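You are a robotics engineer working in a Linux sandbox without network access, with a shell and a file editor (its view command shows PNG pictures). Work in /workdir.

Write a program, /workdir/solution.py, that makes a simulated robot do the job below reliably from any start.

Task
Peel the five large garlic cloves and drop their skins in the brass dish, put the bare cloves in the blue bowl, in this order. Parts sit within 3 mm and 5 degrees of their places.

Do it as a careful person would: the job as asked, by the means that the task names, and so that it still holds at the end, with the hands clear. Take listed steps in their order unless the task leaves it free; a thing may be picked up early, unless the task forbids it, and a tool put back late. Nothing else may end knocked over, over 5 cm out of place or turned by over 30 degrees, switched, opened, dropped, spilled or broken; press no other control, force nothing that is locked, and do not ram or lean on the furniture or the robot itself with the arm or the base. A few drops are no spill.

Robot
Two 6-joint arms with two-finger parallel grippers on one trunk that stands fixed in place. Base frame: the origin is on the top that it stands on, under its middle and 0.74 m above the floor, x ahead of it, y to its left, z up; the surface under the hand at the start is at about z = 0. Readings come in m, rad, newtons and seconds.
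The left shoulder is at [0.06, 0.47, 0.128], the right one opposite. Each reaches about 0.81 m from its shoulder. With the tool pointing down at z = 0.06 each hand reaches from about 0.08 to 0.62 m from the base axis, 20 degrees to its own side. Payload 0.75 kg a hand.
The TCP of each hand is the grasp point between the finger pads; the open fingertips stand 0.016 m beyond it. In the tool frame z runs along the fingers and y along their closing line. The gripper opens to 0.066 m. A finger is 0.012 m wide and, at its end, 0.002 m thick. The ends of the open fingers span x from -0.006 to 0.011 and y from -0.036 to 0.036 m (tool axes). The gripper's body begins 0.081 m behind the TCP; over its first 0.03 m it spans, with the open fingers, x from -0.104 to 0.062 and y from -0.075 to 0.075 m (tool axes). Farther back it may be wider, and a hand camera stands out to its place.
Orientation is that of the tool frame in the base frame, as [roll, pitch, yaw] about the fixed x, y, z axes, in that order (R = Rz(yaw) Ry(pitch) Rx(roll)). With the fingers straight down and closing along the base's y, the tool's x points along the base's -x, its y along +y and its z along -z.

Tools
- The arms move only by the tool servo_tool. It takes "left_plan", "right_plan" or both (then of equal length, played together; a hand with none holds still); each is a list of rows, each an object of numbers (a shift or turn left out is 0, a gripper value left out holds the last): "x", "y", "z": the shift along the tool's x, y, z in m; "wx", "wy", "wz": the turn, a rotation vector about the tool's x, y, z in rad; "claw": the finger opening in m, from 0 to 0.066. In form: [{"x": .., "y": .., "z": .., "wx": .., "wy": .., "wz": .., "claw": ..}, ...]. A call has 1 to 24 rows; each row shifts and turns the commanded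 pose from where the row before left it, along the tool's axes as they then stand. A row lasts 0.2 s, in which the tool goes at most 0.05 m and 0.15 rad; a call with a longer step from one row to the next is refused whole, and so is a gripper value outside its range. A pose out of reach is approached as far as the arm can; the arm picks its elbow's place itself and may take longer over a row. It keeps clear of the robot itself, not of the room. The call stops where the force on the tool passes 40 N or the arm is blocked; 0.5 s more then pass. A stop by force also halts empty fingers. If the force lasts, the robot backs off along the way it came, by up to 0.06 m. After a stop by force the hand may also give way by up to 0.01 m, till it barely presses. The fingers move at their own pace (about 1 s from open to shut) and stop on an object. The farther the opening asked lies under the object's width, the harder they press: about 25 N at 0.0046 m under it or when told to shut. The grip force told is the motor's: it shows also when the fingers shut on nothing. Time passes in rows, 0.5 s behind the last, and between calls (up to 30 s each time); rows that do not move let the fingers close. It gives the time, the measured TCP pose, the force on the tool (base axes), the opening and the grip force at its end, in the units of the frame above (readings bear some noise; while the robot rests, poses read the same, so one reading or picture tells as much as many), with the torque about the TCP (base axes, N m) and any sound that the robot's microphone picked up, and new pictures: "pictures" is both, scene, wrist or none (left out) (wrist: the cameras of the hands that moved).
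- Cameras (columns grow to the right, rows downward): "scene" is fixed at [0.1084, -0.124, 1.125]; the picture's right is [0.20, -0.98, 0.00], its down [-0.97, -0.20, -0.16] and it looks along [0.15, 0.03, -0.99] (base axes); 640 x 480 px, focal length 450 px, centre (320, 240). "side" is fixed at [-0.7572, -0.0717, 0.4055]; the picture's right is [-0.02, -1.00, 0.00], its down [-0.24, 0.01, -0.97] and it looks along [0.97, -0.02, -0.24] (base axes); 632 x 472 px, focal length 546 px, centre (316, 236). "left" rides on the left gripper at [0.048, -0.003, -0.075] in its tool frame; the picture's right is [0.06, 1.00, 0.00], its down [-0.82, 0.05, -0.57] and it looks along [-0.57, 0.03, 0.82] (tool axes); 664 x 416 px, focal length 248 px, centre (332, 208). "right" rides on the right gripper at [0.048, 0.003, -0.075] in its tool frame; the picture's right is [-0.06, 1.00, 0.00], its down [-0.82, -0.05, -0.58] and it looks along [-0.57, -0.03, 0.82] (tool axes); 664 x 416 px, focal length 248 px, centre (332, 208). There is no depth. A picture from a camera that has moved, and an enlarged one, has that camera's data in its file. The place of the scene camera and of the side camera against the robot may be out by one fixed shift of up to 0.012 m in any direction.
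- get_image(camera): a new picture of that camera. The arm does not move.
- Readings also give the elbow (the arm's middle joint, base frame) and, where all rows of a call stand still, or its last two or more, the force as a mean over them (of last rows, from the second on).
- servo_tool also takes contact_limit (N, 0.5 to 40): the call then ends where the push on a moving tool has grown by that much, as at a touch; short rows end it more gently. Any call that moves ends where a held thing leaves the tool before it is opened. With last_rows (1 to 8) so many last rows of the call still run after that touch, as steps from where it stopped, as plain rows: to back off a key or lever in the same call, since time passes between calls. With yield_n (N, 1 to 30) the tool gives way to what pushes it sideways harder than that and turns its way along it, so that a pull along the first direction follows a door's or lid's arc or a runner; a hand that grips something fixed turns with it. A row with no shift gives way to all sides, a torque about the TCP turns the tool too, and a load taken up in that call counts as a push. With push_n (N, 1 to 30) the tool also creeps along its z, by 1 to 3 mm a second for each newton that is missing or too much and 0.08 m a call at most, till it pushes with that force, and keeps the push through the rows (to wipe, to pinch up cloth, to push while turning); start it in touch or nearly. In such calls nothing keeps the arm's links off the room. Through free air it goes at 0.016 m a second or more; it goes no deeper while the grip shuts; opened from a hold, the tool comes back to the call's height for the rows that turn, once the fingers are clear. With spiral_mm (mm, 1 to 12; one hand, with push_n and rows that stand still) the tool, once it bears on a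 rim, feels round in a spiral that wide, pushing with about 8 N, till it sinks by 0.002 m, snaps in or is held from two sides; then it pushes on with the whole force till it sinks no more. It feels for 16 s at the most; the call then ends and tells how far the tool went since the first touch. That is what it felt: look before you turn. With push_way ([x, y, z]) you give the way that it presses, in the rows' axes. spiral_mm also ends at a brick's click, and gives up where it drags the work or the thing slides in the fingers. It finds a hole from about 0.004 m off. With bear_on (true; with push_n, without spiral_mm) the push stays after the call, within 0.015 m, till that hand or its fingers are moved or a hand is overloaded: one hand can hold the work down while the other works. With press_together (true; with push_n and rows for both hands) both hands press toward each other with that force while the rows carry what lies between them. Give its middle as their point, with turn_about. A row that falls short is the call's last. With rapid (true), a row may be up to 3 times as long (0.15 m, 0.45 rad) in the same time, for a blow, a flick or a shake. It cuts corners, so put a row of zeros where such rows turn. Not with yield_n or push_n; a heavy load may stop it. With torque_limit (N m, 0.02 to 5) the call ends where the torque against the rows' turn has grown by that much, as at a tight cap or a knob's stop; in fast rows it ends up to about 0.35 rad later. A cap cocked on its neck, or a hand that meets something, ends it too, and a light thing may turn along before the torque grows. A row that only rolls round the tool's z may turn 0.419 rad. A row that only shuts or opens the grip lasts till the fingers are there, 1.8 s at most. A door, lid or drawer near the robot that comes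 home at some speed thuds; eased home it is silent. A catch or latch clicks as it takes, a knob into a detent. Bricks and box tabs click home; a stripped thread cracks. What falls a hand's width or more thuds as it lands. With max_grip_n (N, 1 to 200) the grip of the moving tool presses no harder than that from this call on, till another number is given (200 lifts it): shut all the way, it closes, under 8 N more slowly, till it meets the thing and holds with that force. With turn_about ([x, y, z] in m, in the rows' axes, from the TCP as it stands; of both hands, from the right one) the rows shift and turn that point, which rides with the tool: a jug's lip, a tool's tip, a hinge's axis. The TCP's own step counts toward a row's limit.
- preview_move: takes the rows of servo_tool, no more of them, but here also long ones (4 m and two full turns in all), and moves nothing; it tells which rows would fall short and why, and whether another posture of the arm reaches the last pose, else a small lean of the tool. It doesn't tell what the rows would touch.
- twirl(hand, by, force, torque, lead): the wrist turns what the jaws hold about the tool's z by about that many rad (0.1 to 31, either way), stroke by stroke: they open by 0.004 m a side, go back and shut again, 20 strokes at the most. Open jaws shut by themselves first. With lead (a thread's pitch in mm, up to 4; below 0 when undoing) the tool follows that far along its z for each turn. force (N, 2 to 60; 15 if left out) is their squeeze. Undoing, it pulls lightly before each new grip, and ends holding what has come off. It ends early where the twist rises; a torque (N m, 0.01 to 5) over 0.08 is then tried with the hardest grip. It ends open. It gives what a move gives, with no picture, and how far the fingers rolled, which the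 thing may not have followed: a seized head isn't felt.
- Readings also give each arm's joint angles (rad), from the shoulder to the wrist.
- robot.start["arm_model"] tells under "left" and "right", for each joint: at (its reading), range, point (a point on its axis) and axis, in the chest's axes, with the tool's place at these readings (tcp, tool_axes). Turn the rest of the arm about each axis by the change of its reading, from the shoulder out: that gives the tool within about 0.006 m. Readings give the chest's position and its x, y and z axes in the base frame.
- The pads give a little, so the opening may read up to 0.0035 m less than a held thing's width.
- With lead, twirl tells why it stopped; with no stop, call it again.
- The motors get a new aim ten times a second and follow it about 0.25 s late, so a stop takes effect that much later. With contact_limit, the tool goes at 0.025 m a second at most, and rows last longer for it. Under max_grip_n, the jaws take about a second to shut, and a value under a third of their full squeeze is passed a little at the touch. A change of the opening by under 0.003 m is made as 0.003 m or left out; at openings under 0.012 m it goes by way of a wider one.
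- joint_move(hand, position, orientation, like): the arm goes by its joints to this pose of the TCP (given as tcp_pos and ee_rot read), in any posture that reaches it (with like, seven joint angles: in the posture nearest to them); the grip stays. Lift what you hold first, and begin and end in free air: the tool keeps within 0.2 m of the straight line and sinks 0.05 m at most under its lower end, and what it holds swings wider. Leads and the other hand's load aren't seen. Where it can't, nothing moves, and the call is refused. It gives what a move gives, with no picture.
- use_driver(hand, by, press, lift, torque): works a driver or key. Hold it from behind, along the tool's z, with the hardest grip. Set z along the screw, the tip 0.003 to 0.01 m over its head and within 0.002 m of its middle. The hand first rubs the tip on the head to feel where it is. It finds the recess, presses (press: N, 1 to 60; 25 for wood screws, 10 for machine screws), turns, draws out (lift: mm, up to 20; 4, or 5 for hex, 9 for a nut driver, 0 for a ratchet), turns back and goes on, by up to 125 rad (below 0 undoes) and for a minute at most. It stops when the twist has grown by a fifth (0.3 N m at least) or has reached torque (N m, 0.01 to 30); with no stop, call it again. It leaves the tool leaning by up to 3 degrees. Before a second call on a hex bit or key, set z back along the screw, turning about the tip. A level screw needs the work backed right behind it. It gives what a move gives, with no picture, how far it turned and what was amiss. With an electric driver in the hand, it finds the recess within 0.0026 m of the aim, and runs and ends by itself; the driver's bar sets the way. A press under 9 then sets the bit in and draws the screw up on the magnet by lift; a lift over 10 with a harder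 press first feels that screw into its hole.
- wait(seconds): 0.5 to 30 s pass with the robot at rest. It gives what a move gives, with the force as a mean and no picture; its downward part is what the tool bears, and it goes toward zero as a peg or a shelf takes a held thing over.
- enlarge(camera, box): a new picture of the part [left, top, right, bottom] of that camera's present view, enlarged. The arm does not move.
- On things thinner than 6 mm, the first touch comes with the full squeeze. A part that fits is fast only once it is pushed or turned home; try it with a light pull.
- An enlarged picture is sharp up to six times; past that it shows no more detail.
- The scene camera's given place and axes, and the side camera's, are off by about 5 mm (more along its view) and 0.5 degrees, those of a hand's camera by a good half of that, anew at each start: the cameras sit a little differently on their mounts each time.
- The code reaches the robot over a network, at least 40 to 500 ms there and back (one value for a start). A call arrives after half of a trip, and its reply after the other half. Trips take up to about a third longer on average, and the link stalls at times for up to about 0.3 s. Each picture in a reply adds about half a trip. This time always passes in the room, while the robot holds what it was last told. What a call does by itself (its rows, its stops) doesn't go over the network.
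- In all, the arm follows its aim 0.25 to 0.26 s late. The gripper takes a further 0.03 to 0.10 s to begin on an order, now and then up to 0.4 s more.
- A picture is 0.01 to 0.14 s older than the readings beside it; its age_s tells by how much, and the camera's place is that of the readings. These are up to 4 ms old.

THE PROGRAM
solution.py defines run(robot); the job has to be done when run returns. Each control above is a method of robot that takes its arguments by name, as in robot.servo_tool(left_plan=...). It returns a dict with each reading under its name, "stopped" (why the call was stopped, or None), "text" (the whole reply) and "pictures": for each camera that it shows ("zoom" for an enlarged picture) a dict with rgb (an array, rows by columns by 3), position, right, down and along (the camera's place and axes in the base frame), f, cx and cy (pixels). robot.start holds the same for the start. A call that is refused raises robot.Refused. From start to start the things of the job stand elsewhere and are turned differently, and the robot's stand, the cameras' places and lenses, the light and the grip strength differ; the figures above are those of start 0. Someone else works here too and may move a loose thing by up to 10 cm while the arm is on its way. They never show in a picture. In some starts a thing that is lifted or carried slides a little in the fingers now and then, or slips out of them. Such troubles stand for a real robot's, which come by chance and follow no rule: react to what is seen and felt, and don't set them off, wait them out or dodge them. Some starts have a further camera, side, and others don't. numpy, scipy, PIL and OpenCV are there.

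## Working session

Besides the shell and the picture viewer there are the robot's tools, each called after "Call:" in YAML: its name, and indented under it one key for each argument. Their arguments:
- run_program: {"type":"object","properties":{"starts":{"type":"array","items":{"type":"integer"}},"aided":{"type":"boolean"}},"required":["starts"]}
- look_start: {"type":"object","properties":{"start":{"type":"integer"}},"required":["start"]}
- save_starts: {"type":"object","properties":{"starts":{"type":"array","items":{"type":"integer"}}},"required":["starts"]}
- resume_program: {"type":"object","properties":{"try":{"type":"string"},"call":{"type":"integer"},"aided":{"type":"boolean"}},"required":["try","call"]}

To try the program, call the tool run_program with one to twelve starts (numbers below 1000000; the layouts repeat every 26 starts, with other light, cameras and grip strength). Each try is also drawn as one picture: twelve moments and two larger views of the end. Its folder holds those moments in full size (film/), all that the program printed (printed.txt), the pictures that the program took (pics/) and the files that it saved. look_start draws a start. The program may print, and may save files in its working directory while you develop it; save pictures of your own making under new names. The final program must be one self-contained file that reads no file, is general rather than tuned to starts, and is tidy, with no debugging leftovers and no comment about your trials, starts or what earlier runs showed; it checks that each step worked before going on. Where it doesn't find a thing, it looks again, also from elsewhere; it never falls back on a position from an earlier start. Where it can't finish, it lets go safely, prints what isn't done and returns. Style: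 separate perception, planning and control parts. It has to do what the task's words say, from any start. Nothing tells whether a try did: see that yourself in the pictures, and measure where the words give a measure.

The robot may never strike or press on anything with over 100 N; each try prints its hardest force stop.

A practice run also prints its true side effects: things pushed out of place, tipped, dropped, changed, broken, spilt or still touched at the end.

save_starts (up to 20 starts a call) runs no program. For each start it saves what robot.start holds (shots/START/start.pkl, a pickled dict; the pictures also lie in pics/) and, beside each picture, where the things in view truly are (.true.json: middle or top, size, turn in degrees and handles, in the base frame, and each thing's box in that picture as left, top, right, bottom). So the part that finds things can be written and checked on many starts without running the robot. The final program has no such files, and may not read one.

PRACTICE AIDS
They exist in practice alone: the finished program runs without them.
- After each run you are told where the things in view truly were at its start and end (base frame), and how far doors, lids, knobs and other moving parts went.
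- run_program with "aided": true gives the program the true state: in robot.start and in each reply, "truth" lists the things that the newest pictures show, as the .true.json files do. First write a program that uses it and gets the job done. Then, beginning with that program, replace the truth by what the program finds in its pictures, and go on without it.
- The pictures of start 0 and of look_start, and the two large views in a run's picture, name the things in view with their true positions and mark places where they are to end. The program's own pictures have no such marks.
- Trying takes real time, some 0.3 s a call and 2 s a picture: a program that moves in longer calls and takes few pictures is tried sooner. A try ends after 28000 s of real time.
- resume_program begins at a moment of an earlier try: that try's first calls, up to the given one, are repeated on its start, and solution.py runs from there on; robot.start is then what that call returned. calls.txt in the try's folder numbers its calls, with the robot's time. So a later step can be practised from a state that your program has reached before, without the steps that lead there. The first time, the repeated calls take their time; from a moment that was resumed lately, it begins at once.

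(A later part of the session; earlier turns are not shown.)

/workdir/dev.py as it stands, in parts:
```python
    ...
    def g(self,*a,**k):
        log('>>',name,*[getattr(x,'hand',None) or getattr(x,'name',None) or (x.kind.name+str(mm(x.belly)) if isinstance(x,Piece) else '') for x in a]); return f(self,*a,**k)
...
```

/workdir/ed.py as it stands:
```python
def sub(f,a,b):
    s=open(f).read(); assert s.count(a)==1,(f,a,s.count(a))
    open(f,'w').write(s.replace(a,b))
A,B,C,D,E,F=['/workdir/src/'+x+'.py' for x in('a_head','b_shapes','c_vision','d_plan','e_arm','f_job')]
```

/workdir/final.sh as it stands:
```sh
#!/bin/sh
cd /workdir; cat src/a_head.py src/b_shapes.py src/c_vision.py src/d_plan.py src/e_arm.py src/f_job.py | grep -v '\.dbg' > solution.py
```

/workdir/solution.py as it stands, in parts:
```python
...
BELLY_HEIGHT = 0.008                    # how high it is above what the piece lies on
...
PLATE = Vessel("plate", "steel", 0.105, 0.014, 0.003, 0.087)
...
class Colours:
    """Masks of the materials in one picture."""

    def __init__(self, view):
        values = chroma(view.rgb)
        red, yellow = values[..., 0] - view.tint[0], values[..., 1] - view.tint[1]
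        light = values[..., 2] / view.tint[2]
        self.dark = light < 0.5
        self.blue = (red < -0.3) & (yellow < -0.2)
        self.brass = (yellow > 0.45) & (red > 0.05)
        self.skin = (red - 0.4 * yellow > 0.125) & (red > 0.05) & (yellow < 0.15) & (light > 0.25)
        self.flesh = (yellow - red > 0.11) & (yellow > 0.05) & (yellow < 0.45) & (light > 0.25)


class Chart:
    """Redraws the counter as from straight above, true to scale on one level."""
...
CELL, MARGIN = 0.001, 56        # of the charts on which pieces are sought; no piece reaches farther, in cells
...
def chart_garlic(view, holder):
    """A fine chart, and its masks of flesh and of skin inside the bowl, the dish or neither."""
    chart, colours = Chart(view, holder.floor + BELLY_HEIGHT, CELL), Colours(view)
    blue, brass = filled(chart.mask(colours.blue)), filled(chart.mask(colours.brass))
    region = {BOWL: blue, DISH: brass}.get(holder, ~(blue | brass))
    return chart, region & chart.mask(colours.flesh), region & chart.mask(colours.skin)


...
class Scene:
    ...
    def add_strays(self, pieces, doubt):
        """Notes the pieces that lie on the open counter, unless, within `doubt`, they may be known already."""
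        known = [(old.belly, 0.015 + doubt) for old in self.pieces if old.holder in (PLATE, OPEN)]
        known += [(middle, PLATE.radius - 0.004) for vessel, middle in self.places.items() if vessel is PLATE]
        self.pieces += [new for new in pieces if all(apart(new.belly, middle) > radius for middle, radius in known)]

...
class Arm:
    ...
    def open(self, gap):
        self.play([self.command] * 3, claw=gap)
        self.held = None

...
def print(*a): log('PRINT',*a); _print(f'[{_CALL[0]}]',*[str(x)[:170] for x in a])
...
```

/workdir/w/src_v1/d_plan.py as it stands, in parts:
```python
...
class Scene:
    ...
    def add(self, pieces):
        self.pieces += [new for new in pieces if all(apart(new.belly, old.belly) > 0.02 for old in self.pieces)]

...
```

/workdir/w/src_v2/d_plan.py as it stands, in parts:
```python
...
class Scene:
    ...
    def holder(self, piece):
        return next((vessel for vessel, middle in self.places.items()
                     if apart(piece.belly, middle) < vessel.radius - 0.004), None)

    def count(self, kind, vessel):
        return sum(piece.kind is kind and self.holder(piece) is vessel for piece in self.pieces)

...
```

View /workdir/w/a.png

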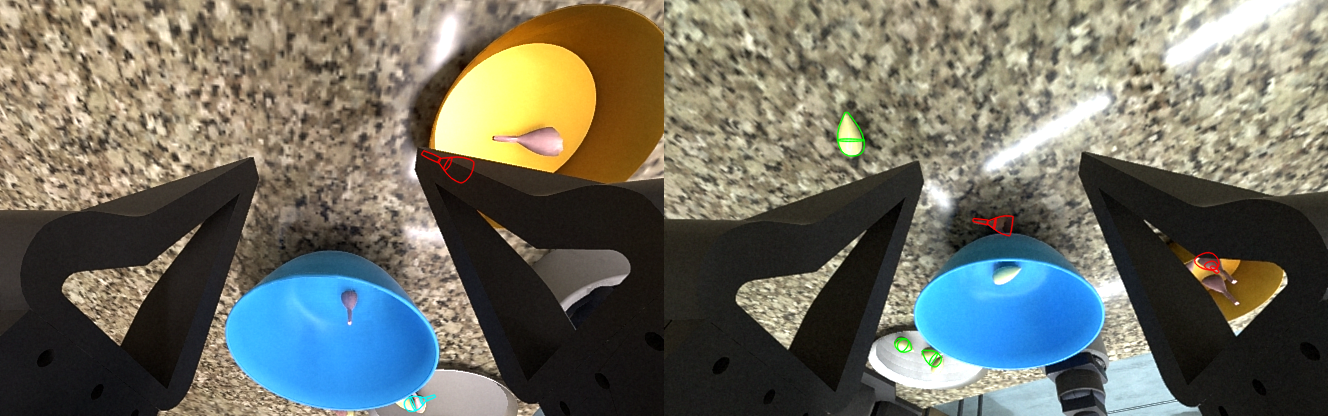

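```bash
cd /workdir && cat > e2.py <<'EOF'
from ed import *
sub(C,'''    """Masks of the materials in one picture."""

    def __init__(self, view):''','''    """Masks of the materials in one picture. A lower `dimmest` takes in skins in deep shade, and their reflections."""

    def __init__(self, view, dimmest=0.25):''')
sub(C,"(yellow < 0.15) & (light > 0.25)","(yellow < 0.15) & (light > dimmest)")
sub(C,"chart, colours = Chart(view, holder.floor + BELLY_HEIGHT, CELL), Colours(view)","chart, colours = Chart(view, holder.floor + BELLY_HEIGHT, CELL), Colours(view, dimmest=0.13)")
sub(D,'''        known += [(middle, PLATE.radius - 0.004) for vessel, middle in self.places.items() if vessel is PLATE]
''','''        known += [(middle, vessel.radius - 0.004 if vessel is PLATE else vessel.room)
                  for vessel, middle in self.places.items()]
''')
EOF
python e2.py && ./final.sh && python -m py_compile solution.py && awk 'length>120{print FILENAME": "FNR": "length}' solution.py; grep -n -i "dbg\|TODO\|trial\|start [0-9]\|open(" solution.py | grep -v "arm.open\|right.open\|def open"; python -m pyflakes solution.py 2>&1 | head; python - <<'EOF'
import ast,re
s=open('/workdir/solution.py').read(); t=ast.parse(s)
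names=set()
for n in ast.walk(t):
    if isinstance(n,(ast.FunctionDef,ast.ClassDef)): names.add(n.name)
    if isinstance(n,ast.Assign):
        for x in n.targets:
            for y in ast.walk(x):
                if isinstance(y,ast.Name): names.add(y.id)
                if isinstance(y,ast.Attribute): names.add(y.attr)
    if isinstance(n,(ast.Import,ast.ImportFrom)):
        for a in n.names: names.add(a.asname or a.name)
print('used once:',[n for n in names if len(re.findall(r'\b'+n+r'\b',s))<2])
print('triple blank:',[s[:m.start()].count('\n') for m in re.finditer(r'\n\n\n\n',s)])
print('one blank before top-level def:',[s[:m.start()].count('\n') for m in re.finditer(r'[^\n]\n\n(def|class|@data)',s)])
print(len(s.splitlines()))
EOF
grep -n -B3 -A2 "^# =====" solution.py | grep -v "====" | head -60
```

```text
python3.13: No module named pyflakes
used once: ['__matmul__', 'run']
triple blank: []
one blank before top-level def: [28, 244]
1424
24-    """A step did not work; the message says which."""
25-
26-
28-# Geometry
30-
31-def unit(v):
--
98-    return tilt @ np.column_stack([x, np.cross(-UP, x), -UP])
99-
100-
102-# What is known of the things and of the fingers
104-
105-CLOVES = 5
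--
240-    body = [[x, y, -0.081] for x in np.linspace(-0.104, 0.062, 8) for y in np.linspace(-0.075, 0.075, 7)]
241-    return np.array(fingers + body), np.linspace([0.012, 0.0, 0.0], [0.055, 0.0, -0.075], 12)
242-
244-# Perception
246-
247-@dataclass(frozen=True)
--
617-    return mount_of(fit.x), scores.max() > 0.3 and np.median(np.abs(fit.fun)) < 0.8
618-
619-
621-# Planning
623-
624-TRAVEL_Z = 0.12                     # the fingertips and what they hold clear every rim
--
909-        return np.vstack([piece.points[::3] for piece in self.pieces] + vessels + later_grips + [np.empty((0, 3))])
910-
911-
913-# Control
915-
916-STIFFNESS = 2700        # N for each m that an arm is sent beyond what it touches
--
1100-        return found
1101-
1102-
1104-# The job
1106-
1107-LYING_DOUBT = (0.8, 0.1, 0.3)       # how far a piece may be turned about its axes from what is expected
```

```bash
cd /workdir && echo >> src/b_shapes.py && ./final.sh && python -m py_compile solution.py && sed -n 238,248p solution.py && cp solution.py w/final_v7.py && cp -r src w/src_v7 && python -c "
print([26*(700+137*k)+12+k for k in range(12)], [ (26*(700+137*k)+12+k)%26 for k in range(12)])"
```

```text
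    fingers = [[x, side * y, TIP_Z - d] for d in np.arange(0, 0.09, 0.006) for side in (-1, 1)
               for x in (TIP_FAR - 0.35 * d, TIP_NEAR + 0.186 * d) for y in (0.008, gap / 2 + 0.0015 + 0.5 * d)]
    body = [[x, y, -0.081] for x in np.linspace(-0.104, 0.062, 8) for y in np.linspace(-0.075, 0.075, 7)]
    return np.array(fingers + body), np.linspace([0.012, 0.0, 0.0], [0.055, 0.0, -0.075], 12)


# ======================================================================================
# Perception
# ======================================================================================

@dataclass(frozen=True)
[18212, 21775, 25338, 28901, 32464, 36027, 39590, 43153, 46716, 50279, 53842, 57405] [12, 13, 14, 15, 16, 17, 18, 19, 20, 21, 22, 23]
```

Call:
run_program:
  starts: [18212,21775,25338,28901,32464,36027,39590,43153,46716,50279,53842,57405]

```text
start 18212: the program ran to its end; ended at 681 s after 474 calls; force stops 0; side effects: none; picture: runs/025_start18212/film.png
truly, at the start (base frame, m): large clove skin middle [0.148, 0.189, 0.01], turned -98.0 degrees; large clove skin middle [0.21, 0.139, 0.01], turned -13.0 degrees; large clove skin middle [0.269, 0.181, 0.01], turned 40.0 degrees; large clove skin middle [0.252, 0.258, 0.01], turned 127.0 degrees; large clove skin middle [0.175, 0.261, 0.01], turned -165.0 degrees; large garlic clove middle [0.164, 0.189, 0.012], turned -98.0 degrees; large garlic clove middle [0.212, 0.155, 0.012], turned -13.0 degrees; large garlic clove middle [0.258, 0.193, 0.012], turned 40.0 degrees; large garlic clove middle [0.24, 0.247, 0.012], turned 127.0 degrees; large garlic clove middle [0.18, 0.246, 0.012], turned -165.0 degrees; steel plate middle [0.211, 0.206, 0.007], turned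 -80.0 degrees; brass dish middle [0.12, -0.24, 0.021], turned -90.0 degrees
truly, at the end (base frame, m): large clove skin middle [0.158, -0.266, 0.023], turned 58.0 degrees; large clove skin middle [0.088, -0.236, 0.023], turned 82.0 degrees; large clove skin middle [0.124, -0.265, 0.01], turned 42.0 degrees; large clove skin middle [0.122, -0.23, 0.023], turned 55.0 degrees; large clove skin middle [0.13, -0.249, 0.023], turned 68.0 degrees; large garlic clove middle [0.225, -0.057, 0.015], turned 76.0 degrees; large garlic clove middle [0.228, -0.035, 0.015], turned -7.0 degrees; large garlic clove middle [0.244, -0.043, 0.014], turned -22.0 degrees; large garlic clove middle [0.26, -0.076, 0.015], turned 0.0 degrees; large garlic clove middle [0.262, -0.046, 0.015], turned -30.0 degrees; steel plate middle [0.21, 0.207, 0.007], turned -80.0 degrees; brass dish middle [0.12, -0.24, 0.021], turned -90.0 degrees
Done: 5 of 5 skins are made out in the brass dish.
Done: 5 of 5 bare cloves are made out in the blue bowl.

start 21775: the program ran to its end; ended at 691 s after 495 calls; force stops 0; side effects: none; picture: runs/025_start21775/film.png
truly, at the start (base frame, m): large clove skin middle [0.039, 0.184, 0.01], turned -109.0 degrees; large clove skin middle [0.089, 0.123, 0.01], turned -25.0 degrees; large clove skin middle [0.156, 0.152, 0.01], turned 28.0 degrees; large clove skin middle [0.154, 0.23, 0.01], turned 115.0 degrees; large clove skin middle [0.08, 0.249, 0.01], turned -177.0 degrees; large garlic clove middle [0.054, 0.18, 0.012], turned -110.0 degrees; large garlic clove middle [0.094, 0.137, 0.012], turned -25.0 degrees; large garlic clove middle [0.147, 0.165, 0.012], turned 28.0 degrees; large garlic clove middle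 [0.141, 0.222, 0.012], turned 115.0 degrees; large garlic clove middle [0.082, 0.233, 0.012], turned -177.0 degrees; brass dish middle [0.12, -0.24, 0.021], turned -90.0 degrees; steel plate middle [0.104, 0.188, 0.007], turned -92.0 degrees
truly, at the end (base frame, m): large clove skin middle [0.135, -0.251, 0.023], turned 78.0 degrees; large clove skin middle [0.148, -0.234, 0.023], turned 46.0 degrees; large clove skin middle [0.121, -0.231, 0.023], turned 53.0 degrees; large clove skin middle [0.114, -0.264, 0.023], turned -151.0 degrees; large clove skin middle [0.091, -0.236, 0.023], turned 140.0 degrees; large garlic clove middle [0.242, -0.038, 0.015], turned -5.0 degrees; large garlic clove middle [0.258, -0.05, 0.014], turned -73.0 degrees; large garlic clove middle [0.229, -0.015, 0.015], turned -36.0 degrees; large garlic clove middle [0.259, -0.066, 0.015], turned -70.0 degrees; large garlic clove middle [0.224, -0.062, 0.014], turned -10.0 degrees; brass dish middle [0.12, -0.24, 0.021], turned -90.0 degrees; steel plate middle [0.104, 0.188, 0.007], turned -92.0 degrees
Done: 5 of 5 skins are made out in the brass dish.
Done: 5 of 5 bare cloves are made out in the blue bowl.

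start 25338: the program ran to its end; ended at 617 s after 510 calls; force stops 0; side effects: none; picture: runs/025_start25338/film.png
truly, at the start (base frame, m): large clove skin middle [0.117, 0.197, 0.01], turned -113.0 degrees; large clove skin middle [0.163, 0.133, 0.01], turned -28.0 degrees; large clove skin middle [0.232, 0.157, 0.01], turned 24.0 degrees; large clove skin middle [0.235, 0.236, 0.01], turned 111.0 degrees; large clove skin middle [0.162, 0.259, 0.01], turned 179.0 degrees; large garlic clove middle [0.132, 0.192, 0.012], turned -113.0 degrees; large garlic clove middle [0.169, 0.147, 0.012], turned -28.0 degrees; large garlic clove middle [0.224, 0.171, 0.012], turned 24.0 degrees; large garlic clove middle [0.221, 0.229, 0.012], turned 111.0 degrees; large garlic clove middle [0.163, 0.243, 0.012], turned 179.0 degrees; steel plate middle [0.182, 0.197, 0.007], turned -96.0 degrees; brass dish middle [0.12, -0.24, 0.021], turned -90.0 degrees
truly, at the end (base frame, m): large clove skin middle [0.14, -0.231, 0.009], turned 42.0 degrees; large clove skin middle [0.157, -0.243, 0.008], turned -88.0 degrees; large clove skin middle [0.118, -0.234, 0.009], turned 76.0 degrees; large clove skin middle [0.093, -0.263, 0.023], turned 131.0 degrees; large clove skin middle [0.133, -0.251, 0.01], turned 89.0 degrees; large garlic clove middle [0.266, -0.043, 0.015], turned -5.0 degrees; large garlic clove middle [0.227, -0.076, 0.015], turned 55.0 degrees; large garlic clove middle [0.245, -0.068, 0.014], turned -12.0 degrees; large garlic clove middle [0.23, -0.021, 0.015], turned -77.0 degrees; large garlic clove middle [0.225, -0.041, 0.015], turned -65.0 degrees; steel plate middle [0.182, 0.196, 0.007], turned -96.0 degrees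; brass dish middle [0.12, -0.24, 0.021], turned -90.0 degrees
Done: 5 of 5 skins are made out in the brass dish.
Done: 5 of 5 bare cloves are made out in the blue bowl.

start 28901: the program ran to its end; ended at 654 s after 472 calls; force stops 0; side effects: none; picture: runs/025_start28901/film.png
truly, at the start (base frame, m): large clove skin middle [0.087, 0.249, 0.01], turned -118.0 degrees; large clove skin middle [0.128, 0.18, 0.01], turned -33.0 degrees; large clove skin middle [0.198, 0.199, 0.01], turned 19.0 degrees; large clove skin middle [0.208, 0.276, 0.01], turned 106.0 degrees; large clove skin middle [0.138, 0.306, 0.01], turned 174.0 degrees; large garlic clove middle [0.102, 0.243, 0.012], turned -118.0 degrees; large garlic clove middle [0.135, 0.194, 0.012], turned -34.0 degrees; large garlic clove middle [0.192, 0.213, 0.012], turned 19.0 degrees; large garlic clove middle [0.194, 0.271, 0.012], turned 106.0 degrees; large garlic clove middle [0.138, 0.29, 0.012], turned 174.0 degrees; steel plate middle [0.152, 0.242, 0.007], turned -101.0 degrees; brass dish middle [0.12, -0.19, 0.021], turned -90.0 degrees; peeling bowl middle [0.24, 0.0, 0.04], turned -90.0 degrees
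truly, at the end (base frame, m): large clove skin middle [0.147, -0.201, 0.023], turned -116.0 degrees; large clove skin middle [0.117, -0.209, 0.023], turned 164.0 degrees; large clove skin middle [0.105, -0.183, 0.023], turned 96.0 degrees; large clove skin middle [0.132, -0.165, 0.023], turned 74.0 degrees; large clove skin middle [0.083, -0.194, 0.023], turned 96.0 degrees; large garlic clove middle [0.269, -0.021, 0.015], turned 33.0 degrees; large garlic clove middle [0.262, 0.006, 0.019], turned 4.0 degrees; large garlic clove middle [0.226, 0.007, 0.017], turned 29.0 degrees; large garlic clove middle [0.218, -0.011, 0.015], turned 68.0 degrees; large garlic clove middle [0.244, -0.001, 0.014], turned -4.0 degrees; steel plate middle [0.151, 0.244, 0.007], turned -100.0 degrees; brass dish middle [0.12, -0.19, 0.021], turned -90.0 degrees
Done: 5 of 5 skins are made out in the brass dish.
Done: 5 of 5 bare cloves are made out in the blue bowl.

start 32464: the program ran to its end; ended at 630 s after 499 calls; force stops 0; side effects: none; picture: runs/025_start32464/film.png
truly, at the start (base frame, m): large clove skin middle [0.13, 0.169, 0.01], turned -106.0 degrees; large clove skin middle [0.184, 0.11, 0.01], turned -21.0 degrees; large clove skin middle [0.249, 0.144, 0.01], turned 32.0 degrees; large clove skin middle [0.242, 0.222, 0.01], turned 119.0 degrees; large clove skin middle [0.167, 0.236, 0.01], turned -173.0 degrees; large garlic clove middle [0.146, 0.166, 0.012], turned -106.0 degrees; large garlic clove middle [0.189, 0.126, 0.012], turned -21.0 degrees; large garlic clove middle [0.24, 0.157, 0.012], turned 31.0 degrees; large garlic clove middle [0.229, 0.213, 0.012], turned 119.0 degrees; large garlic clove middle [0.17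, 0.22, 0.012], turned -173.0 degrees; brass dish middle [0.12, -0.24, 0.021], turned -90.0 degrees
truly, at the end (base frame, m): large clove skin middle [0.145, -0.234, 0.023], turned 55.0 degrees; large clove skin middle [0.119, -0.233, 0.023], turned 54.0 degrees; large clove skin middle [0.111, -0.271, 0.023], turned -145.0 degrees; large clove skin middle [0.089, -0.244, 0.023], turned 85.0 degrees; large clove skin middle [0.146, -0.263, 0.009], turned 70.0 degrees; large garlic clove middle [0.211, -0.058, 0.015], turned -5.0 degrees; large garlic clove middle [0.212, -0.028, 0.014], turned -67.0 degrees; large garlic clove middle [0.262, -0.07, 0.014], turned -38.0 degrees; large garlic clove middle [0.232, -0.054, 0.014], turned -44.0 degrees; large garlic clove middle [0.243, -0.03, 0.014], turned -73.0 degrees; brass dish middle [0.12, -0.24, 0.021], turned -90.0 degrees; steel plate middle [0.194, 0.177, 0.007], turned -88.0 degrees
Done: 5 of 5 skins are made out in the brass dish.
Done: 5 of 5 bare cloves are made out in the blue bowl.

start 36027: the program ran to its end; ended at 788 s after 649 calls; force stops 0; side effects: none; picture: runs/025_start36027/film.png
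truly, at the start (base frame, m): large clove skin middle [0.14, 0.152, 0.01], turned -95.0 degrees; large clove skin middle [0.204, 0.104, 0.01], turned -10.0 degrees; large clove skin middle [0.261, 0.149, 0.01], turned 42.0 degrees; large clove skin middle [0.24, 0.225, 0.01], turned 129.0 degrees; large clove skin middle [0.164, 0.224, 0.01], turned -163.0 degrees; large garlic clove middle [0.156, 0.152, 0.012], turned -95.0 degrees; large garlic clove middle [0.205, 0.12, 0.012], turned -10.0 degrees; large garlic clove middle [0.25, 0.16, 0.012], turned 42.0 degrees; large garlic clove middle [0.229, 0.214, 0.012], turned 129.0 degrees; large garlic clove middle [0.17, 0.21, 0.012], turned -163.0 degrees; brass dish middle [0.12, -0.24, 0.021], turned -90.0 degrees; steel plate middle [0.202, 0.171, 0.007], turned -78.0 degrees
truly, at the end (base frame, m): large clove skin middle [0.123, -0.205, 0.023], turned 63.0 degrees; large clove skin middle [0.09, -0.256, 0.023], turned 153.0 degrees; large clove skin middle [0.115, -0.221, 0.009], turned 74.0 degrees; large clove skin middle [0.139, -0.251, 0.009], turned 32.0 degrees; large clove skin middle [0.135, -0.275, 0.009], turned -108.0 degrees; large garlic clove middle [0.236, -0.084, 0.014], turned -67.0 degrees; large garlic clove middle [0.285, -0.058, 0.017], turned -172.0 degrees; large garlic clove middle [0.267, -0.069, 0.015], turned 2.0 degrees; large garlic clove middle [0.252, -0.032, 0.014], turned -102.0 degrees; large garlic clove middle [0.233, -0.052, 0.014], turned -32.0 degrees; brass dish middle [0.12, -0.24, 0.021], turned -90.0 degrees; steel plate middle [0.202, 0.172, 0.007], turned -78.0 degrees
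Trying again: the fingers missed the skin
Trying again: the skin lies too much across the fingers
Done: 5 of 5 skins are made out in the brass dish.
Done: 5 of 5 bare cloves are made out in the blue bowl.

start 39590: the program ran to its end; ended at 575 s after 453 calls; force stops 0; side effects: none; picture: runs/025_start39590/film.png
truly, at the start (base frame, m): large clove skin middle [0.123, 0.177, 0.01], turned -103.0 degrees; large clove skin middle [0.179, 0.121, 0.01], turned -19.0 degrees; large clove skin middle [0.243, 0.157, 0.01], turned 34.0 degrees; large clove skin middle [0.233, 0.235, 0.01], turned 121.0 degrees; large clove skin middle [0.157, 0.245, 0.01], turned -171.0 degrees; large garlic clove middle [0.138, 0.175, 0.012], turned -103.0 degrees; large garlic clove middle [0.183, 0.136, 0.012], turned -19.0 degrees; large garlic clove middle [0.233, 0.169, 0.012], turned 34.0 degrees; large garlic clove middle [0.22, 0.226, 0.012], turned 121.0 degrees; large garlic clove middle [0.161, 0.23, 0.012], turned -171.0 degrees; brass dish middle [0.12, -0.24, 0.021], turned -90.0 degrees; steel plate middle [0.187, 0.187, 0.007], turned -86.0 degrees
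truly, at the end (base frame, m): large clove skin middle [0.148, -0.224, 0.009], turned 14.0 degrees; large clove skin middle [0.121, -0.221, 0.009], turned 84.0 degrees; large clove skin middle [0.138, -0.247, 0.009], turned 60.0 degrees; large clove skin middle [0.093, -0.236, 0.023], turned 59.0 degrees; large clove skin middle [0.126, -0.273, 0.01], turned 31.0 degrees; large garlic clove middle [0.25, -0.024, 0.018], turned -58.0 degrees; large garlic clove middle [0.201, -0.055, 0.014], turned -150.0 degrees; large garlic clove middle [0.252, -0.051, 0.015], turned -4.0 degrees; large garlic clove middle [0.23, -0.043, 0.015], turned 24.0 degrees; large garlic clove middle [0.241, -0.073, 0.016], turned 112.0 degrees; brass dish middle [0.12, -0.24, 0.021], turned -90.0 degrees; steel plate middle [0.187, 0.187, 0.007], turned -86.0 degrees
Done: 5 of 5 skins are made out in the brass dish.
Done: 5 of 5 bare cloves are made out in the blue bowl.

start 43153: the program ran to its end; ended at 750 s after 494 calls; force stops 0; side effects: none; picture: runs/025_start43153/film.png
truly, at the start (base frame, m): large clove skin middle [0.005, 0.259, 0.01], turned -112.0 degrees; large clove skin middle [0.053, 0.195, 0.01], turned -27.0 degrees; large clove skin middle [0.121, 0.222, 0.01], turned 26.0 degrees; large clove skin middle [0.122, 0.3, 0.01], turned 113.0 degrees; large clove skin middle [0.049, 0.322, 0.01], turned -179.0 degrees; large garlic clove middle [0.02, 0.254, 0.012], turned -112.0 degrees; large garlic clove middle [0.059, 0.21, 0.012], turned -27.0 degrees; large garlic clove middle [0.113, 0.236, 0.012], turned 26.0 degrees; large garlic clove middle [0.109, 0.293, 0.012], turned 113.0 degrees; large garlic clove middle [0.051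, 0.306, 0.012], turned -179.0 degrees; steel plate middle [0.07, 0.26, 0.007], turned -94.0 degrees
truly, at the end (base frame, m): large clove skin middle [0.13, -0.164, 0.01], turned 133.0 degrees; large clove skin middle [0.139, -0.116, 0.009], turned 125.0 degrees; large clove skin middle [0.111, -0.14, 0.023], turned 62.0 degrees; large clove skin middle [0.096, -0.127, 0.023], turned 81.0 degrees; large clove skin middle [0.133, -0.14, 0.01], turned 136.0 degrees; large garlic clove middle [0.233, 0.041, 0.014], turned 51.0 degrees; large garlic clove middle [0.226, 0.064, 0.022], turned 13.0 degrees; large garlic clove middle [0.277, 0.06, 0.015], turned 2.0 degrees; large garlic clove middle [0.252, 0.051, 0.014], turned -10.0 degrees; large garlic clove middle [0.244, 0.077, 0.015], turned -5.0 degrees; steel plate middle [0.07, 0.26, 0.007], turned -94.0 degrees
Done: 5 of 5 skins are made out in the brass dish.
Done: 5 of 5 bare cloves are made out in the blue bowl.

start 46716: the program ran to its end; ended at 629 s after 499 calls; force stops 0; side effects: none; picture: runs/025_start46716/film.png
truly, at the start (base frame, m): large clove skin middle [0.09, 0.176, 0.01], turned -111.0 degrees; large clove skin middle [0.138, 0.112, 0.01], turned -27.0 degrees; large clove skin middle [0.206, 0.139, 0.01], turned 26.0 degrees; large clove skin middle [0.207, 0.217, 0.01], turned 113.0 degrees; large clove skin middle [0.134, 0.239, 0.01], turned -179.0 degrees; large garlic clove middle [0.105, 0.171, 0.012], turned -111.0 degrees; large garlic clove middle [0.144, 0.127, 0.012], turned -27.0 degrees; large garlic clove middle [0.198, 0.153, 0.012], turned 26.0 degrees; large garlic clove middle [0.193, 0.21, 0.012], turned 113.0 degrees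; large garlic clove middle [0.135, 0.223, 0.012], turned -179.0 degrees; brass dish middle [0.12, -0.24, 0.021], turned -90.0 degrees; steel plate middle [0.155, 0.177, 0.007], turned -94.0 degrees
truly, at the end (base frame, m): large clove skin middle [0.15, -0.261, 0.011], turned 82.0 degrees; large clove skin middle [0.109, -0.252, 0.009], turned 94.0 degrees; large clove skin middle [0.126, -0.241, 0.009], turned 54.0 degrees; large clove skin middle [0.152, -0.242, 0.009], turned 38.0 degrees; large clove skin middle [0.108, -0.202, 0.023], turned 96.0 degrees; large garlic clove middle [0.247, -0.089, 0.015], turned 56.0 degrees; large garlic clove middle [0.207, -0.053, 0.015], turned -32.0 degrees; large garlic clove middle [0.25, -0.051, 0.014], turned -28.0 degrees; large garlic clove middle [0.223, -0.072, 0.017], turned -26.0 degrees; large garlic clove middle [0.235, -0.04, 0.015], turned -3.0 degrees; brass dish middle [0.12, -0.24, 0.021], turned -90.0 degrees; steel plate middle [0.155, 0.177, 0.007], turned -94.0 degrees
Done: 5 of 5 skins are made out in the brass dish.
Done: 5 of 5 bare cloves are made out in the blue bowl.

start 50279: the program ran to its end; ended at 605 s after 475 calls; force stops 0; side effects: none; picture: runs/025_start50279/film.png
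truly, at the start (base frame, m): large clove skin middle [0.032, 0.166, 0.01], turned -91.0 degrees; large clove skin middle [0.099, 0.123, 0.01], turned -6.0 degrees; large clove skin middle [0.153, 0.172, 0.01], turned 46.0 degrees; large clove skin middle [0.127, 0.245, 0.01], turned 133.0 degrees; large clove skin middle [0.051, 0.24, 0.01], turned -159.0 degrees; large garlic clove middle [0.048, 0.167, 0.012], turned -91.0 degrees; large garlic clove middle [0.099, 0.139, 0.012], turned -6.0 degrees; large garlic clove middle [0.141, 0.182, 0.012], turned 46.0 degrees; large garlic clove middle [0.117, 0.234, 0.012], turned 133.0 degrees; large garlic clove middle [0.058, 0.226, 0.012], turned -159.0 degrees; brass dish middle [0.12, -0.24, 0.021], turned -90.0 degrees; steel plate middle [0.092, 0.189, 0.007], turned -74.0 degrees
truly, at the end (base frame, m): large clove skin middle [0.136, -0.206, 0.023], turned 50.0 degrees; large clove skin middle [0.141, -0.244, 0.023], turned 88.0 degrees; large clove skin middle [0.111, -0.239, 0.023], turned 89.0 degrees; large clove skin middle [0.1, -0.213, 0.023], turned 54.0 degrees; large clove skin middle [0.122, -0.277, 0.023], turned 178.0 degrees; large garlic clove middle [0.275, -0.039, 0.015], turned 61.0 degrees; large garlic clove middle [0.211, -0.027, 0.015], turned -27.0 degrees; large garlic clove middle [0.221, -0.062, 0.014], turned 1.0 degrees; large garlic clove middle [0.24, -0.044, 0.017], turned -137.0 degrees; large garlic clove middle [0.261, -0.073, 0.015], turned 2.0 degrees; brass dish middle [0.12, -0.24, 0.021], turned -90.0 degrees; steel plate middle [0.092, 0.19, 0.007], turned -74.0 degrees
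Done: 5 of 5 skins are made out in the brass dish.
Done: 5 of 5 bare cloves are made out in the blue bowl.

start 53842: the program ran to its end; ended at 533 s after 441 calls; force stops 0; side effects: none; picture: runs/025_start53842/film.png
truly, at the start (base frame, m): large clove skin middle [0.118, 0.258, 0.01], turned -116.0 degrees; large clove skin middle [0.161, 0.192, 0.01], turned -31.0 degrees; large clove skin middle [0.231, 0.214, 0.01], turned 22.0 degrees; large clove skin middle [0.238, 0.292, 0.01], turned 109.0 degrees; large clove skin middle [0.166, 0.318, 0.01], turned 177.0 degrees; large garlic clove middle [0.133, 0.253, 0.012], turned -116.0 degrees; large garlic clove middle [0.168, 0.206, 0.012], turned -31.0 degrees; large garlic clove middle [0.224, 0.228, 0.012], turned 22.0 degrees; large garlic clove middle [0.223, 0.285, 0.012], turned 109.0 degrees; large garlic clove middle [0.166, 0.302, 0.012], turned 177.0 degrees; steel plate middle [0.183, 0.255, 0.007], turned -98.0 degrees; brass dish middle [0.12, -0.19, 0.021], turned -90.0 degrees
truly, at the end (base frame, m): large clove skin middle [0.096, -0.157, 0.023], turned 93.0 degrees; large clove skin middle [0.129, -0.197, 0.009], turned 22.0 degrees; large clove skin middle [0.112, -0.211, 0.01], turned 28.0 degrees; large clove skin middle [0.151, -0.206, 0.009], turned 41.0 degrees; large clove skin middle [0.114, -0.152, 0.023], turned 62.0 degrees; large garlic clove middle [0.206, -0.012, 0.014], turned -6.0 degrees; large garlic clove middle [0.219, 0.029, 0.014], turned -99.0 degrees; large garlic clove middle [0.252, -0.031, 0.014], turned -8.0 degrees; large garlic clove middle [0.233, 0.006, 0.015], turned -39.0 degrees; large garlic clove middle [0.26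, 0.003, 0.015], turned 24.0 degrees; steel plate middle [0.183, 0.255, 0.007], turned -98.0 degrees; brass dish middle [0.12, -0.19, 0.021], turned -90.0 degrees
Done: 5 of 5 skins are made out in the brass dish.
Done: 5 of 5 bare cloves are made out in the blue bowl.

start 57405: the program ran to its end; ended at 616 s after 491 calls; force stops 0; side effects: none; picture: runs/025_start57405/film.png
truly, at the start (base frame, m): large clove skin middle [0.129, 0.176, 0.01], turned -87.0 degrees; large clove skin middle [0.199, 0.139, 0.01], turned -2.0 degrees; large clove skin middle [0.249, 0.192, 0.01], turned 51.0 degrees; large clove skin middle [0.217, 0.263, 0.01], turned 138.0 degrees; large clove skin middle [0.142, 0.251, 0.01], turned -154.0 degrees; large garlic clove middle [0.144, 0.178, 0.012], turned -87.0 degrees; large garlic clove middle [0.198, 0.154, 0.012], turned -2.0 degrees; large garlic clove middle [0.236, 0.2, 0.012], turned 51.0 degrees; large garlic clove middle [0.208, 0.251, 0.012], turned 138.0 degrees; large garlic clove middle [0.15, 0.238, 0.012], turned -154.0 degrees; steel plate middle [0.187, 0.204, 0.007], turned -69.0 degrees; brass dish middle [0.12, -0.24, 0.021], turned -90.0 degrees
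truly, at the end (base frame, m): large clove skin middle [0.115, -0.251, 0.009], turned 143.0 degrees; large clove skin middle [0.148, -0.261, 0.009], turned 31.0 degrees; large clove skin middle [0.114, -0.233, 0.023], turned 59.0 degrees; large clove skin middle [0.128, -0.211, 0.023], turned 55.0 degrees; large clove skin middle [0.099, -0.236, 0.009], turned 53.0 degrees; large garlic clove middle [0.263, -0.032, 0.015], turned -120.0 degrees; large garlic clove middle [0.255, -0.055, 0.016], turned -78.0 degrees; large garlic clove middle [0.211, -0.034, 0.015], turned -64.0 degrees; large garlic clove middle [0.235, -0.044, 0.014], turned -27.0 degrees; large garlic clove middle [0.237, -0.067, 0.015], turned -106.0 degrees; steel plate middle [0.187, 0.204, 0.007], turned -69.0 degrees; brass dish middle [0.12, -0.24, 0.021], turned -90.0 degrees
Done: 5 of 5 skins are made out in the brass dish.
Done: 5 of 5 bare cloves are made out in the blue bowl.
```

View /workdir/runs/025_start36027/film.png

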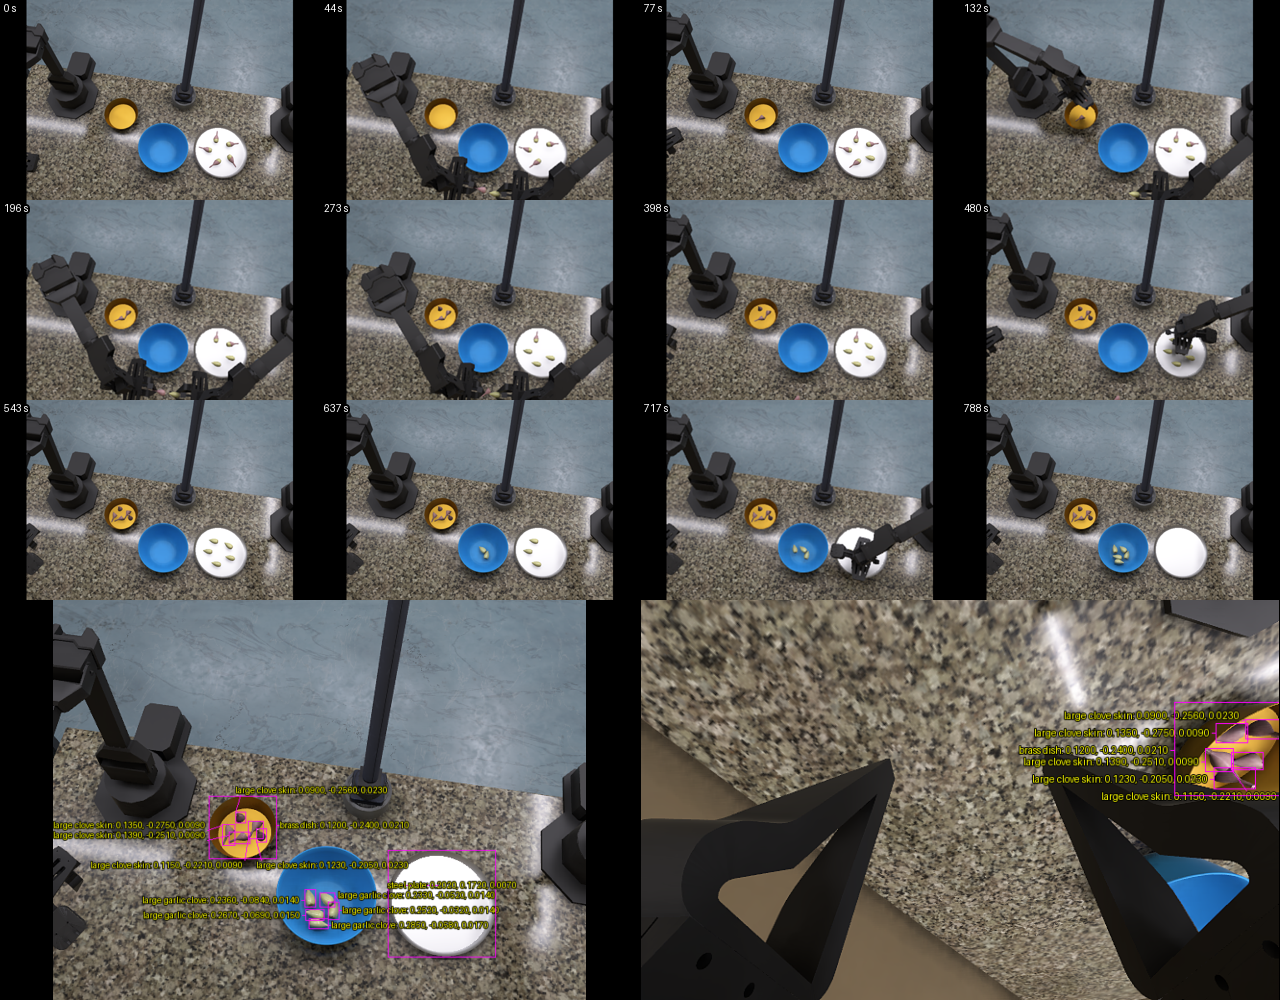

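```bash
cd /workdir && ls runs/025_start36027 runs/025_start36027/film; ls runs/025_start36027/pics | wc -l; ls runs/025_start36027/pics | tail -22 | tr '\n' ' '; cat runs/025_start36027/printed.txt; cat mont.py
```

```text
runs/025_start36027:
calls.txt
film
film.png
pics
printed.txt
solution.py

runs/025_start36027/film:
00_0s.png
01_44s.png
02_77s.png
03_132s.png
04_196s.png
05_273s.png
06_398s.png
07_480s.png
08_543s.png
09_637s.png
10_717s.png
11_788s.png
420
685_zoom.json 685_zoom.png 686_zoom.json 686_zoom.png 687_zoom.json 687_zoom.png 688_zoom.json 688_zoom.png 689_zoom.json 689_zoom.png 690_zoom.json 690_zoom.png 691_zoom.json 691_zoom.png 692_zoom.json 692_zoom.png 693_zoom.json 693_zoom.png 694_zoom.json 694_zoom.png 695_zoom.json 695_zoom.png Trying again: the fingers missed the skin
Trying again: the skin lies too much across the fingers
Done: 5 of 5 skins are made out in the brass dish.
Done: 5 of 5 bare cloves are made out in the blue bowl.
import sys
from PIL import Image, ImageDraw
def mont(files,out,cols=3,scale=1.0):
    ims=[Image.open(f).convert('RGB') for f in files]
    w=int(max(i.width for i in ims)*scale);h=int(max(i.height for i in ims)*scale)
    W=Image.new('RGB',(w*min(cols,len(ims)),h*((len(ims)+cols-1)//cols)))
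    for k,(i,f) in enumerate(zip(ims,files)):
        i=i.resize((int(i.width*scale),int(i.height*scale)),Image.LANCZOS)
        ImageDraw.Draw(i).text((3,3),f.split('/')[-1],fill=(0,255,0))
        W.paste(i,(w*(k%cols),h*(k//cols)))
    W.save(out)
if __name__=='__main__':
    mont(sys.argv[3:],'w/a.png',int(sys.argv[1]),float(sys.argv[2]))
```

```bash
cd /workdir && awk '$2>255 && $2<345' runs/025_start36027/calls.txt | awk '{printf "%s:%s:%s ",$1,$2,substr($4,1,3)}'; echo; ls runs/025_start36027/pics/*.png | sed 's/.*\///' | awk -F_ '$1>190 && $1<300' | tr '\n' ' '; python - <<'EOF'
import glob,json,cv2,numpy as np
tiles=[]
for d in sorted(glob.glob('runs/025_*')):
    f=sorted(glob.glob(d+'/pics/*_scene.png'))[-1]; n=f.split('/')[-1]
    z=[g for g in sorted(glob.glob(d+'/pics/*_zoom.png')) if g.split('/')[-1]>n][:3]
    ims=[cv2.imread(g)[40:440,120:520] for g in z[1:3]]
    t=cv2.resize(np.hstack(ims),(440,220),interpolation=cv2.INTER_AREA); cv2.putText(t,d[14:],(4,16),0,0.55,(0,255,0),2); tiles.append(t)
cv2.imwrite('w/b.png',np.vstack([np.hstack(tiles[i:i+3]) for i in range(0,12,3)]))
EOF
```

```text
188:259.6:ser 189:259.7:enl 190:262.4:ser 191:263.6:ser 192:263.7:enl 193:265.7:ser 194:265.8:enl 195:267.3:ser 196:267.4:enl 197:269.1:ser 198:272.2:ser 199:273.4:ser 200:273.5:enl 201:276.8:ser 202:278.0:ser 203:280.4:ser 204:280.5:get 205:281.8:ser 206:283.8:ser 207:285.0:ser 208:286.5:ser 209:288.3:ser 210:290.9:ser 211:291.0:get 212:291.3:enl 213:291.8:enl 214:292.0:enl 215:292.2:enl 216:292.4:enl 217:292.7:enl 218:293.1:enl 219:298.6:ser 220:298.7:enl 221:299.0:enl 222:301.5:ser 223:301.6:enl 224:303.1:ser 225:303.2:enl 226:304.3:ser 227:305.4:ser 228:306.4:ser 229:307.4:ser 230:308.4:ser 231:309.4:ser 232:310.4:ser 233:311.4:ser 234:312.4:ser 235:313.4:ser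 236:314.4:ser 237:315.4:ser 238:315.7:enl 239:316.8:ser 240:317.8:ser 241:317.9:enl 242:320.2:ser 243:322.1:ser 244:323.3:ser 245:325.1:ser 246:327.4:ser 247:328.6:ser 248:330.0:ser 249:332.0:ser 250:335.5:ser 251:335.6:get 252:335.9:enl 253:336.4:enl 254:336.6:enl 255:336.7:enl 256:336.9:enl 257:337.2:enl 258:337.7:enl 259:338.2:enl 260:338.4:enl 261:338.6:enl 262:339.1:enl 263:344.6:ser 
195_scene.png 196_zoom.png 197_zoom.png 198_zoom.png 201_zoom.png 202_zoom.png 204_zoom.png 208_zoom.png 215_zoom.png 220_zoom.png 223_zoom.png 225_zoom.png 227_zoom.png 232_zoom.png 236_left.png 244_scene.png 245_zoom.png 246_zoom.png 247_zoom.png 248_zoom.png 249_zoom.png 250_zoom.png 251_zoom.png 253_zoom.png 254_zoom.png 256_zoom.png 258_zoom.png 272_zoom.png 275_zoom.png 286_scene.png 287_zoom.png 288_zoom.png 289_zoom.png 290_zoom.png 291_zoom.png 292_zoom.png 293_zoom.png 294_zoom.png 295_zoom.png 296_zoom.png 297_zoom.png 
```

View /workdir/w/b.png

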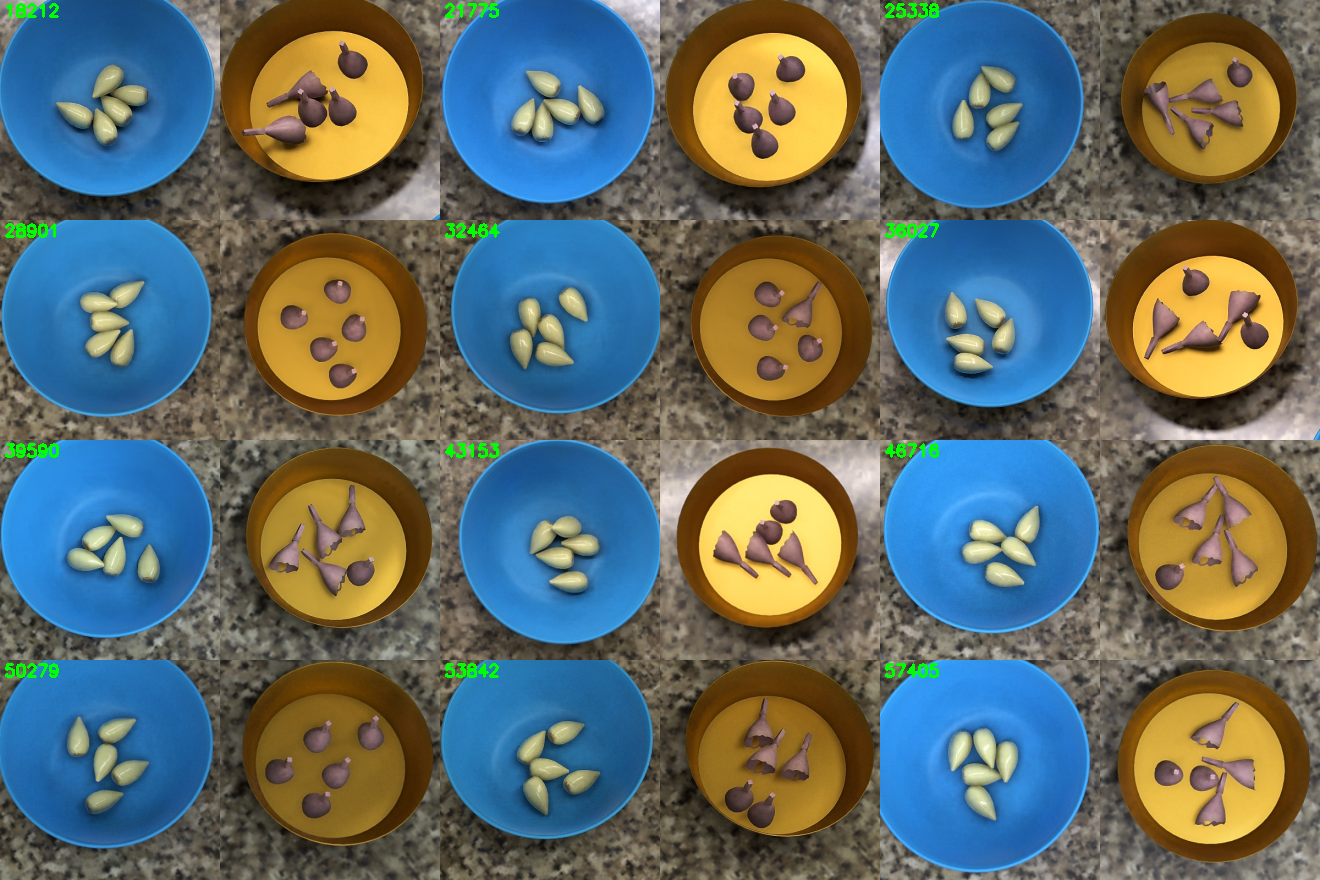

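```bash
cd /workdir && P=runs/025_start36027/pics; python mont.py 4 0.5 $P/227_zoom.png $P/232_zoom.png $P/253_zoom.png $P/256_zoom.png $P/258_zoom.png $P/272_zoom.png $P/275_zoom.png $(ls $P/*.png | awk -F/ '{n=$NF+0} n>297 && n<400' | head -40 | awk 'NR<=8 || (NR>=19 && NR<=23)'); ls $P/*.png | sed 's/.*\///' | awk -F_ '$1>297 && $1<420' | tr '\n' ' '
```

```text
300_right.png 304_zoom.png 305_zoom.png 309_zoom.png 314_zoom.png 334_zoom.png 338_zoom.png 344_scene.png 345_zoom.png 346_zoom.png 347_zoom.png 348_zoom.png 349_zoom.png 350_zoom.png 351_zoom.png 353_zoom.png 354_zoom.png 356_scene.png 357_zoom.png 358_zoom.png 359_zoom.png 360_zoom.png 361_zoom.png 362_zoom.png 363_zoom.png 365_zoom.png 366_zoom.png 368_zoom.png 370_zoom.png 376_zoom.png 381_zoom.png 384_zoom.png 386_zoom.png 395_zoom.png 400_zoom.png 406_right.png 415_left.png 
```

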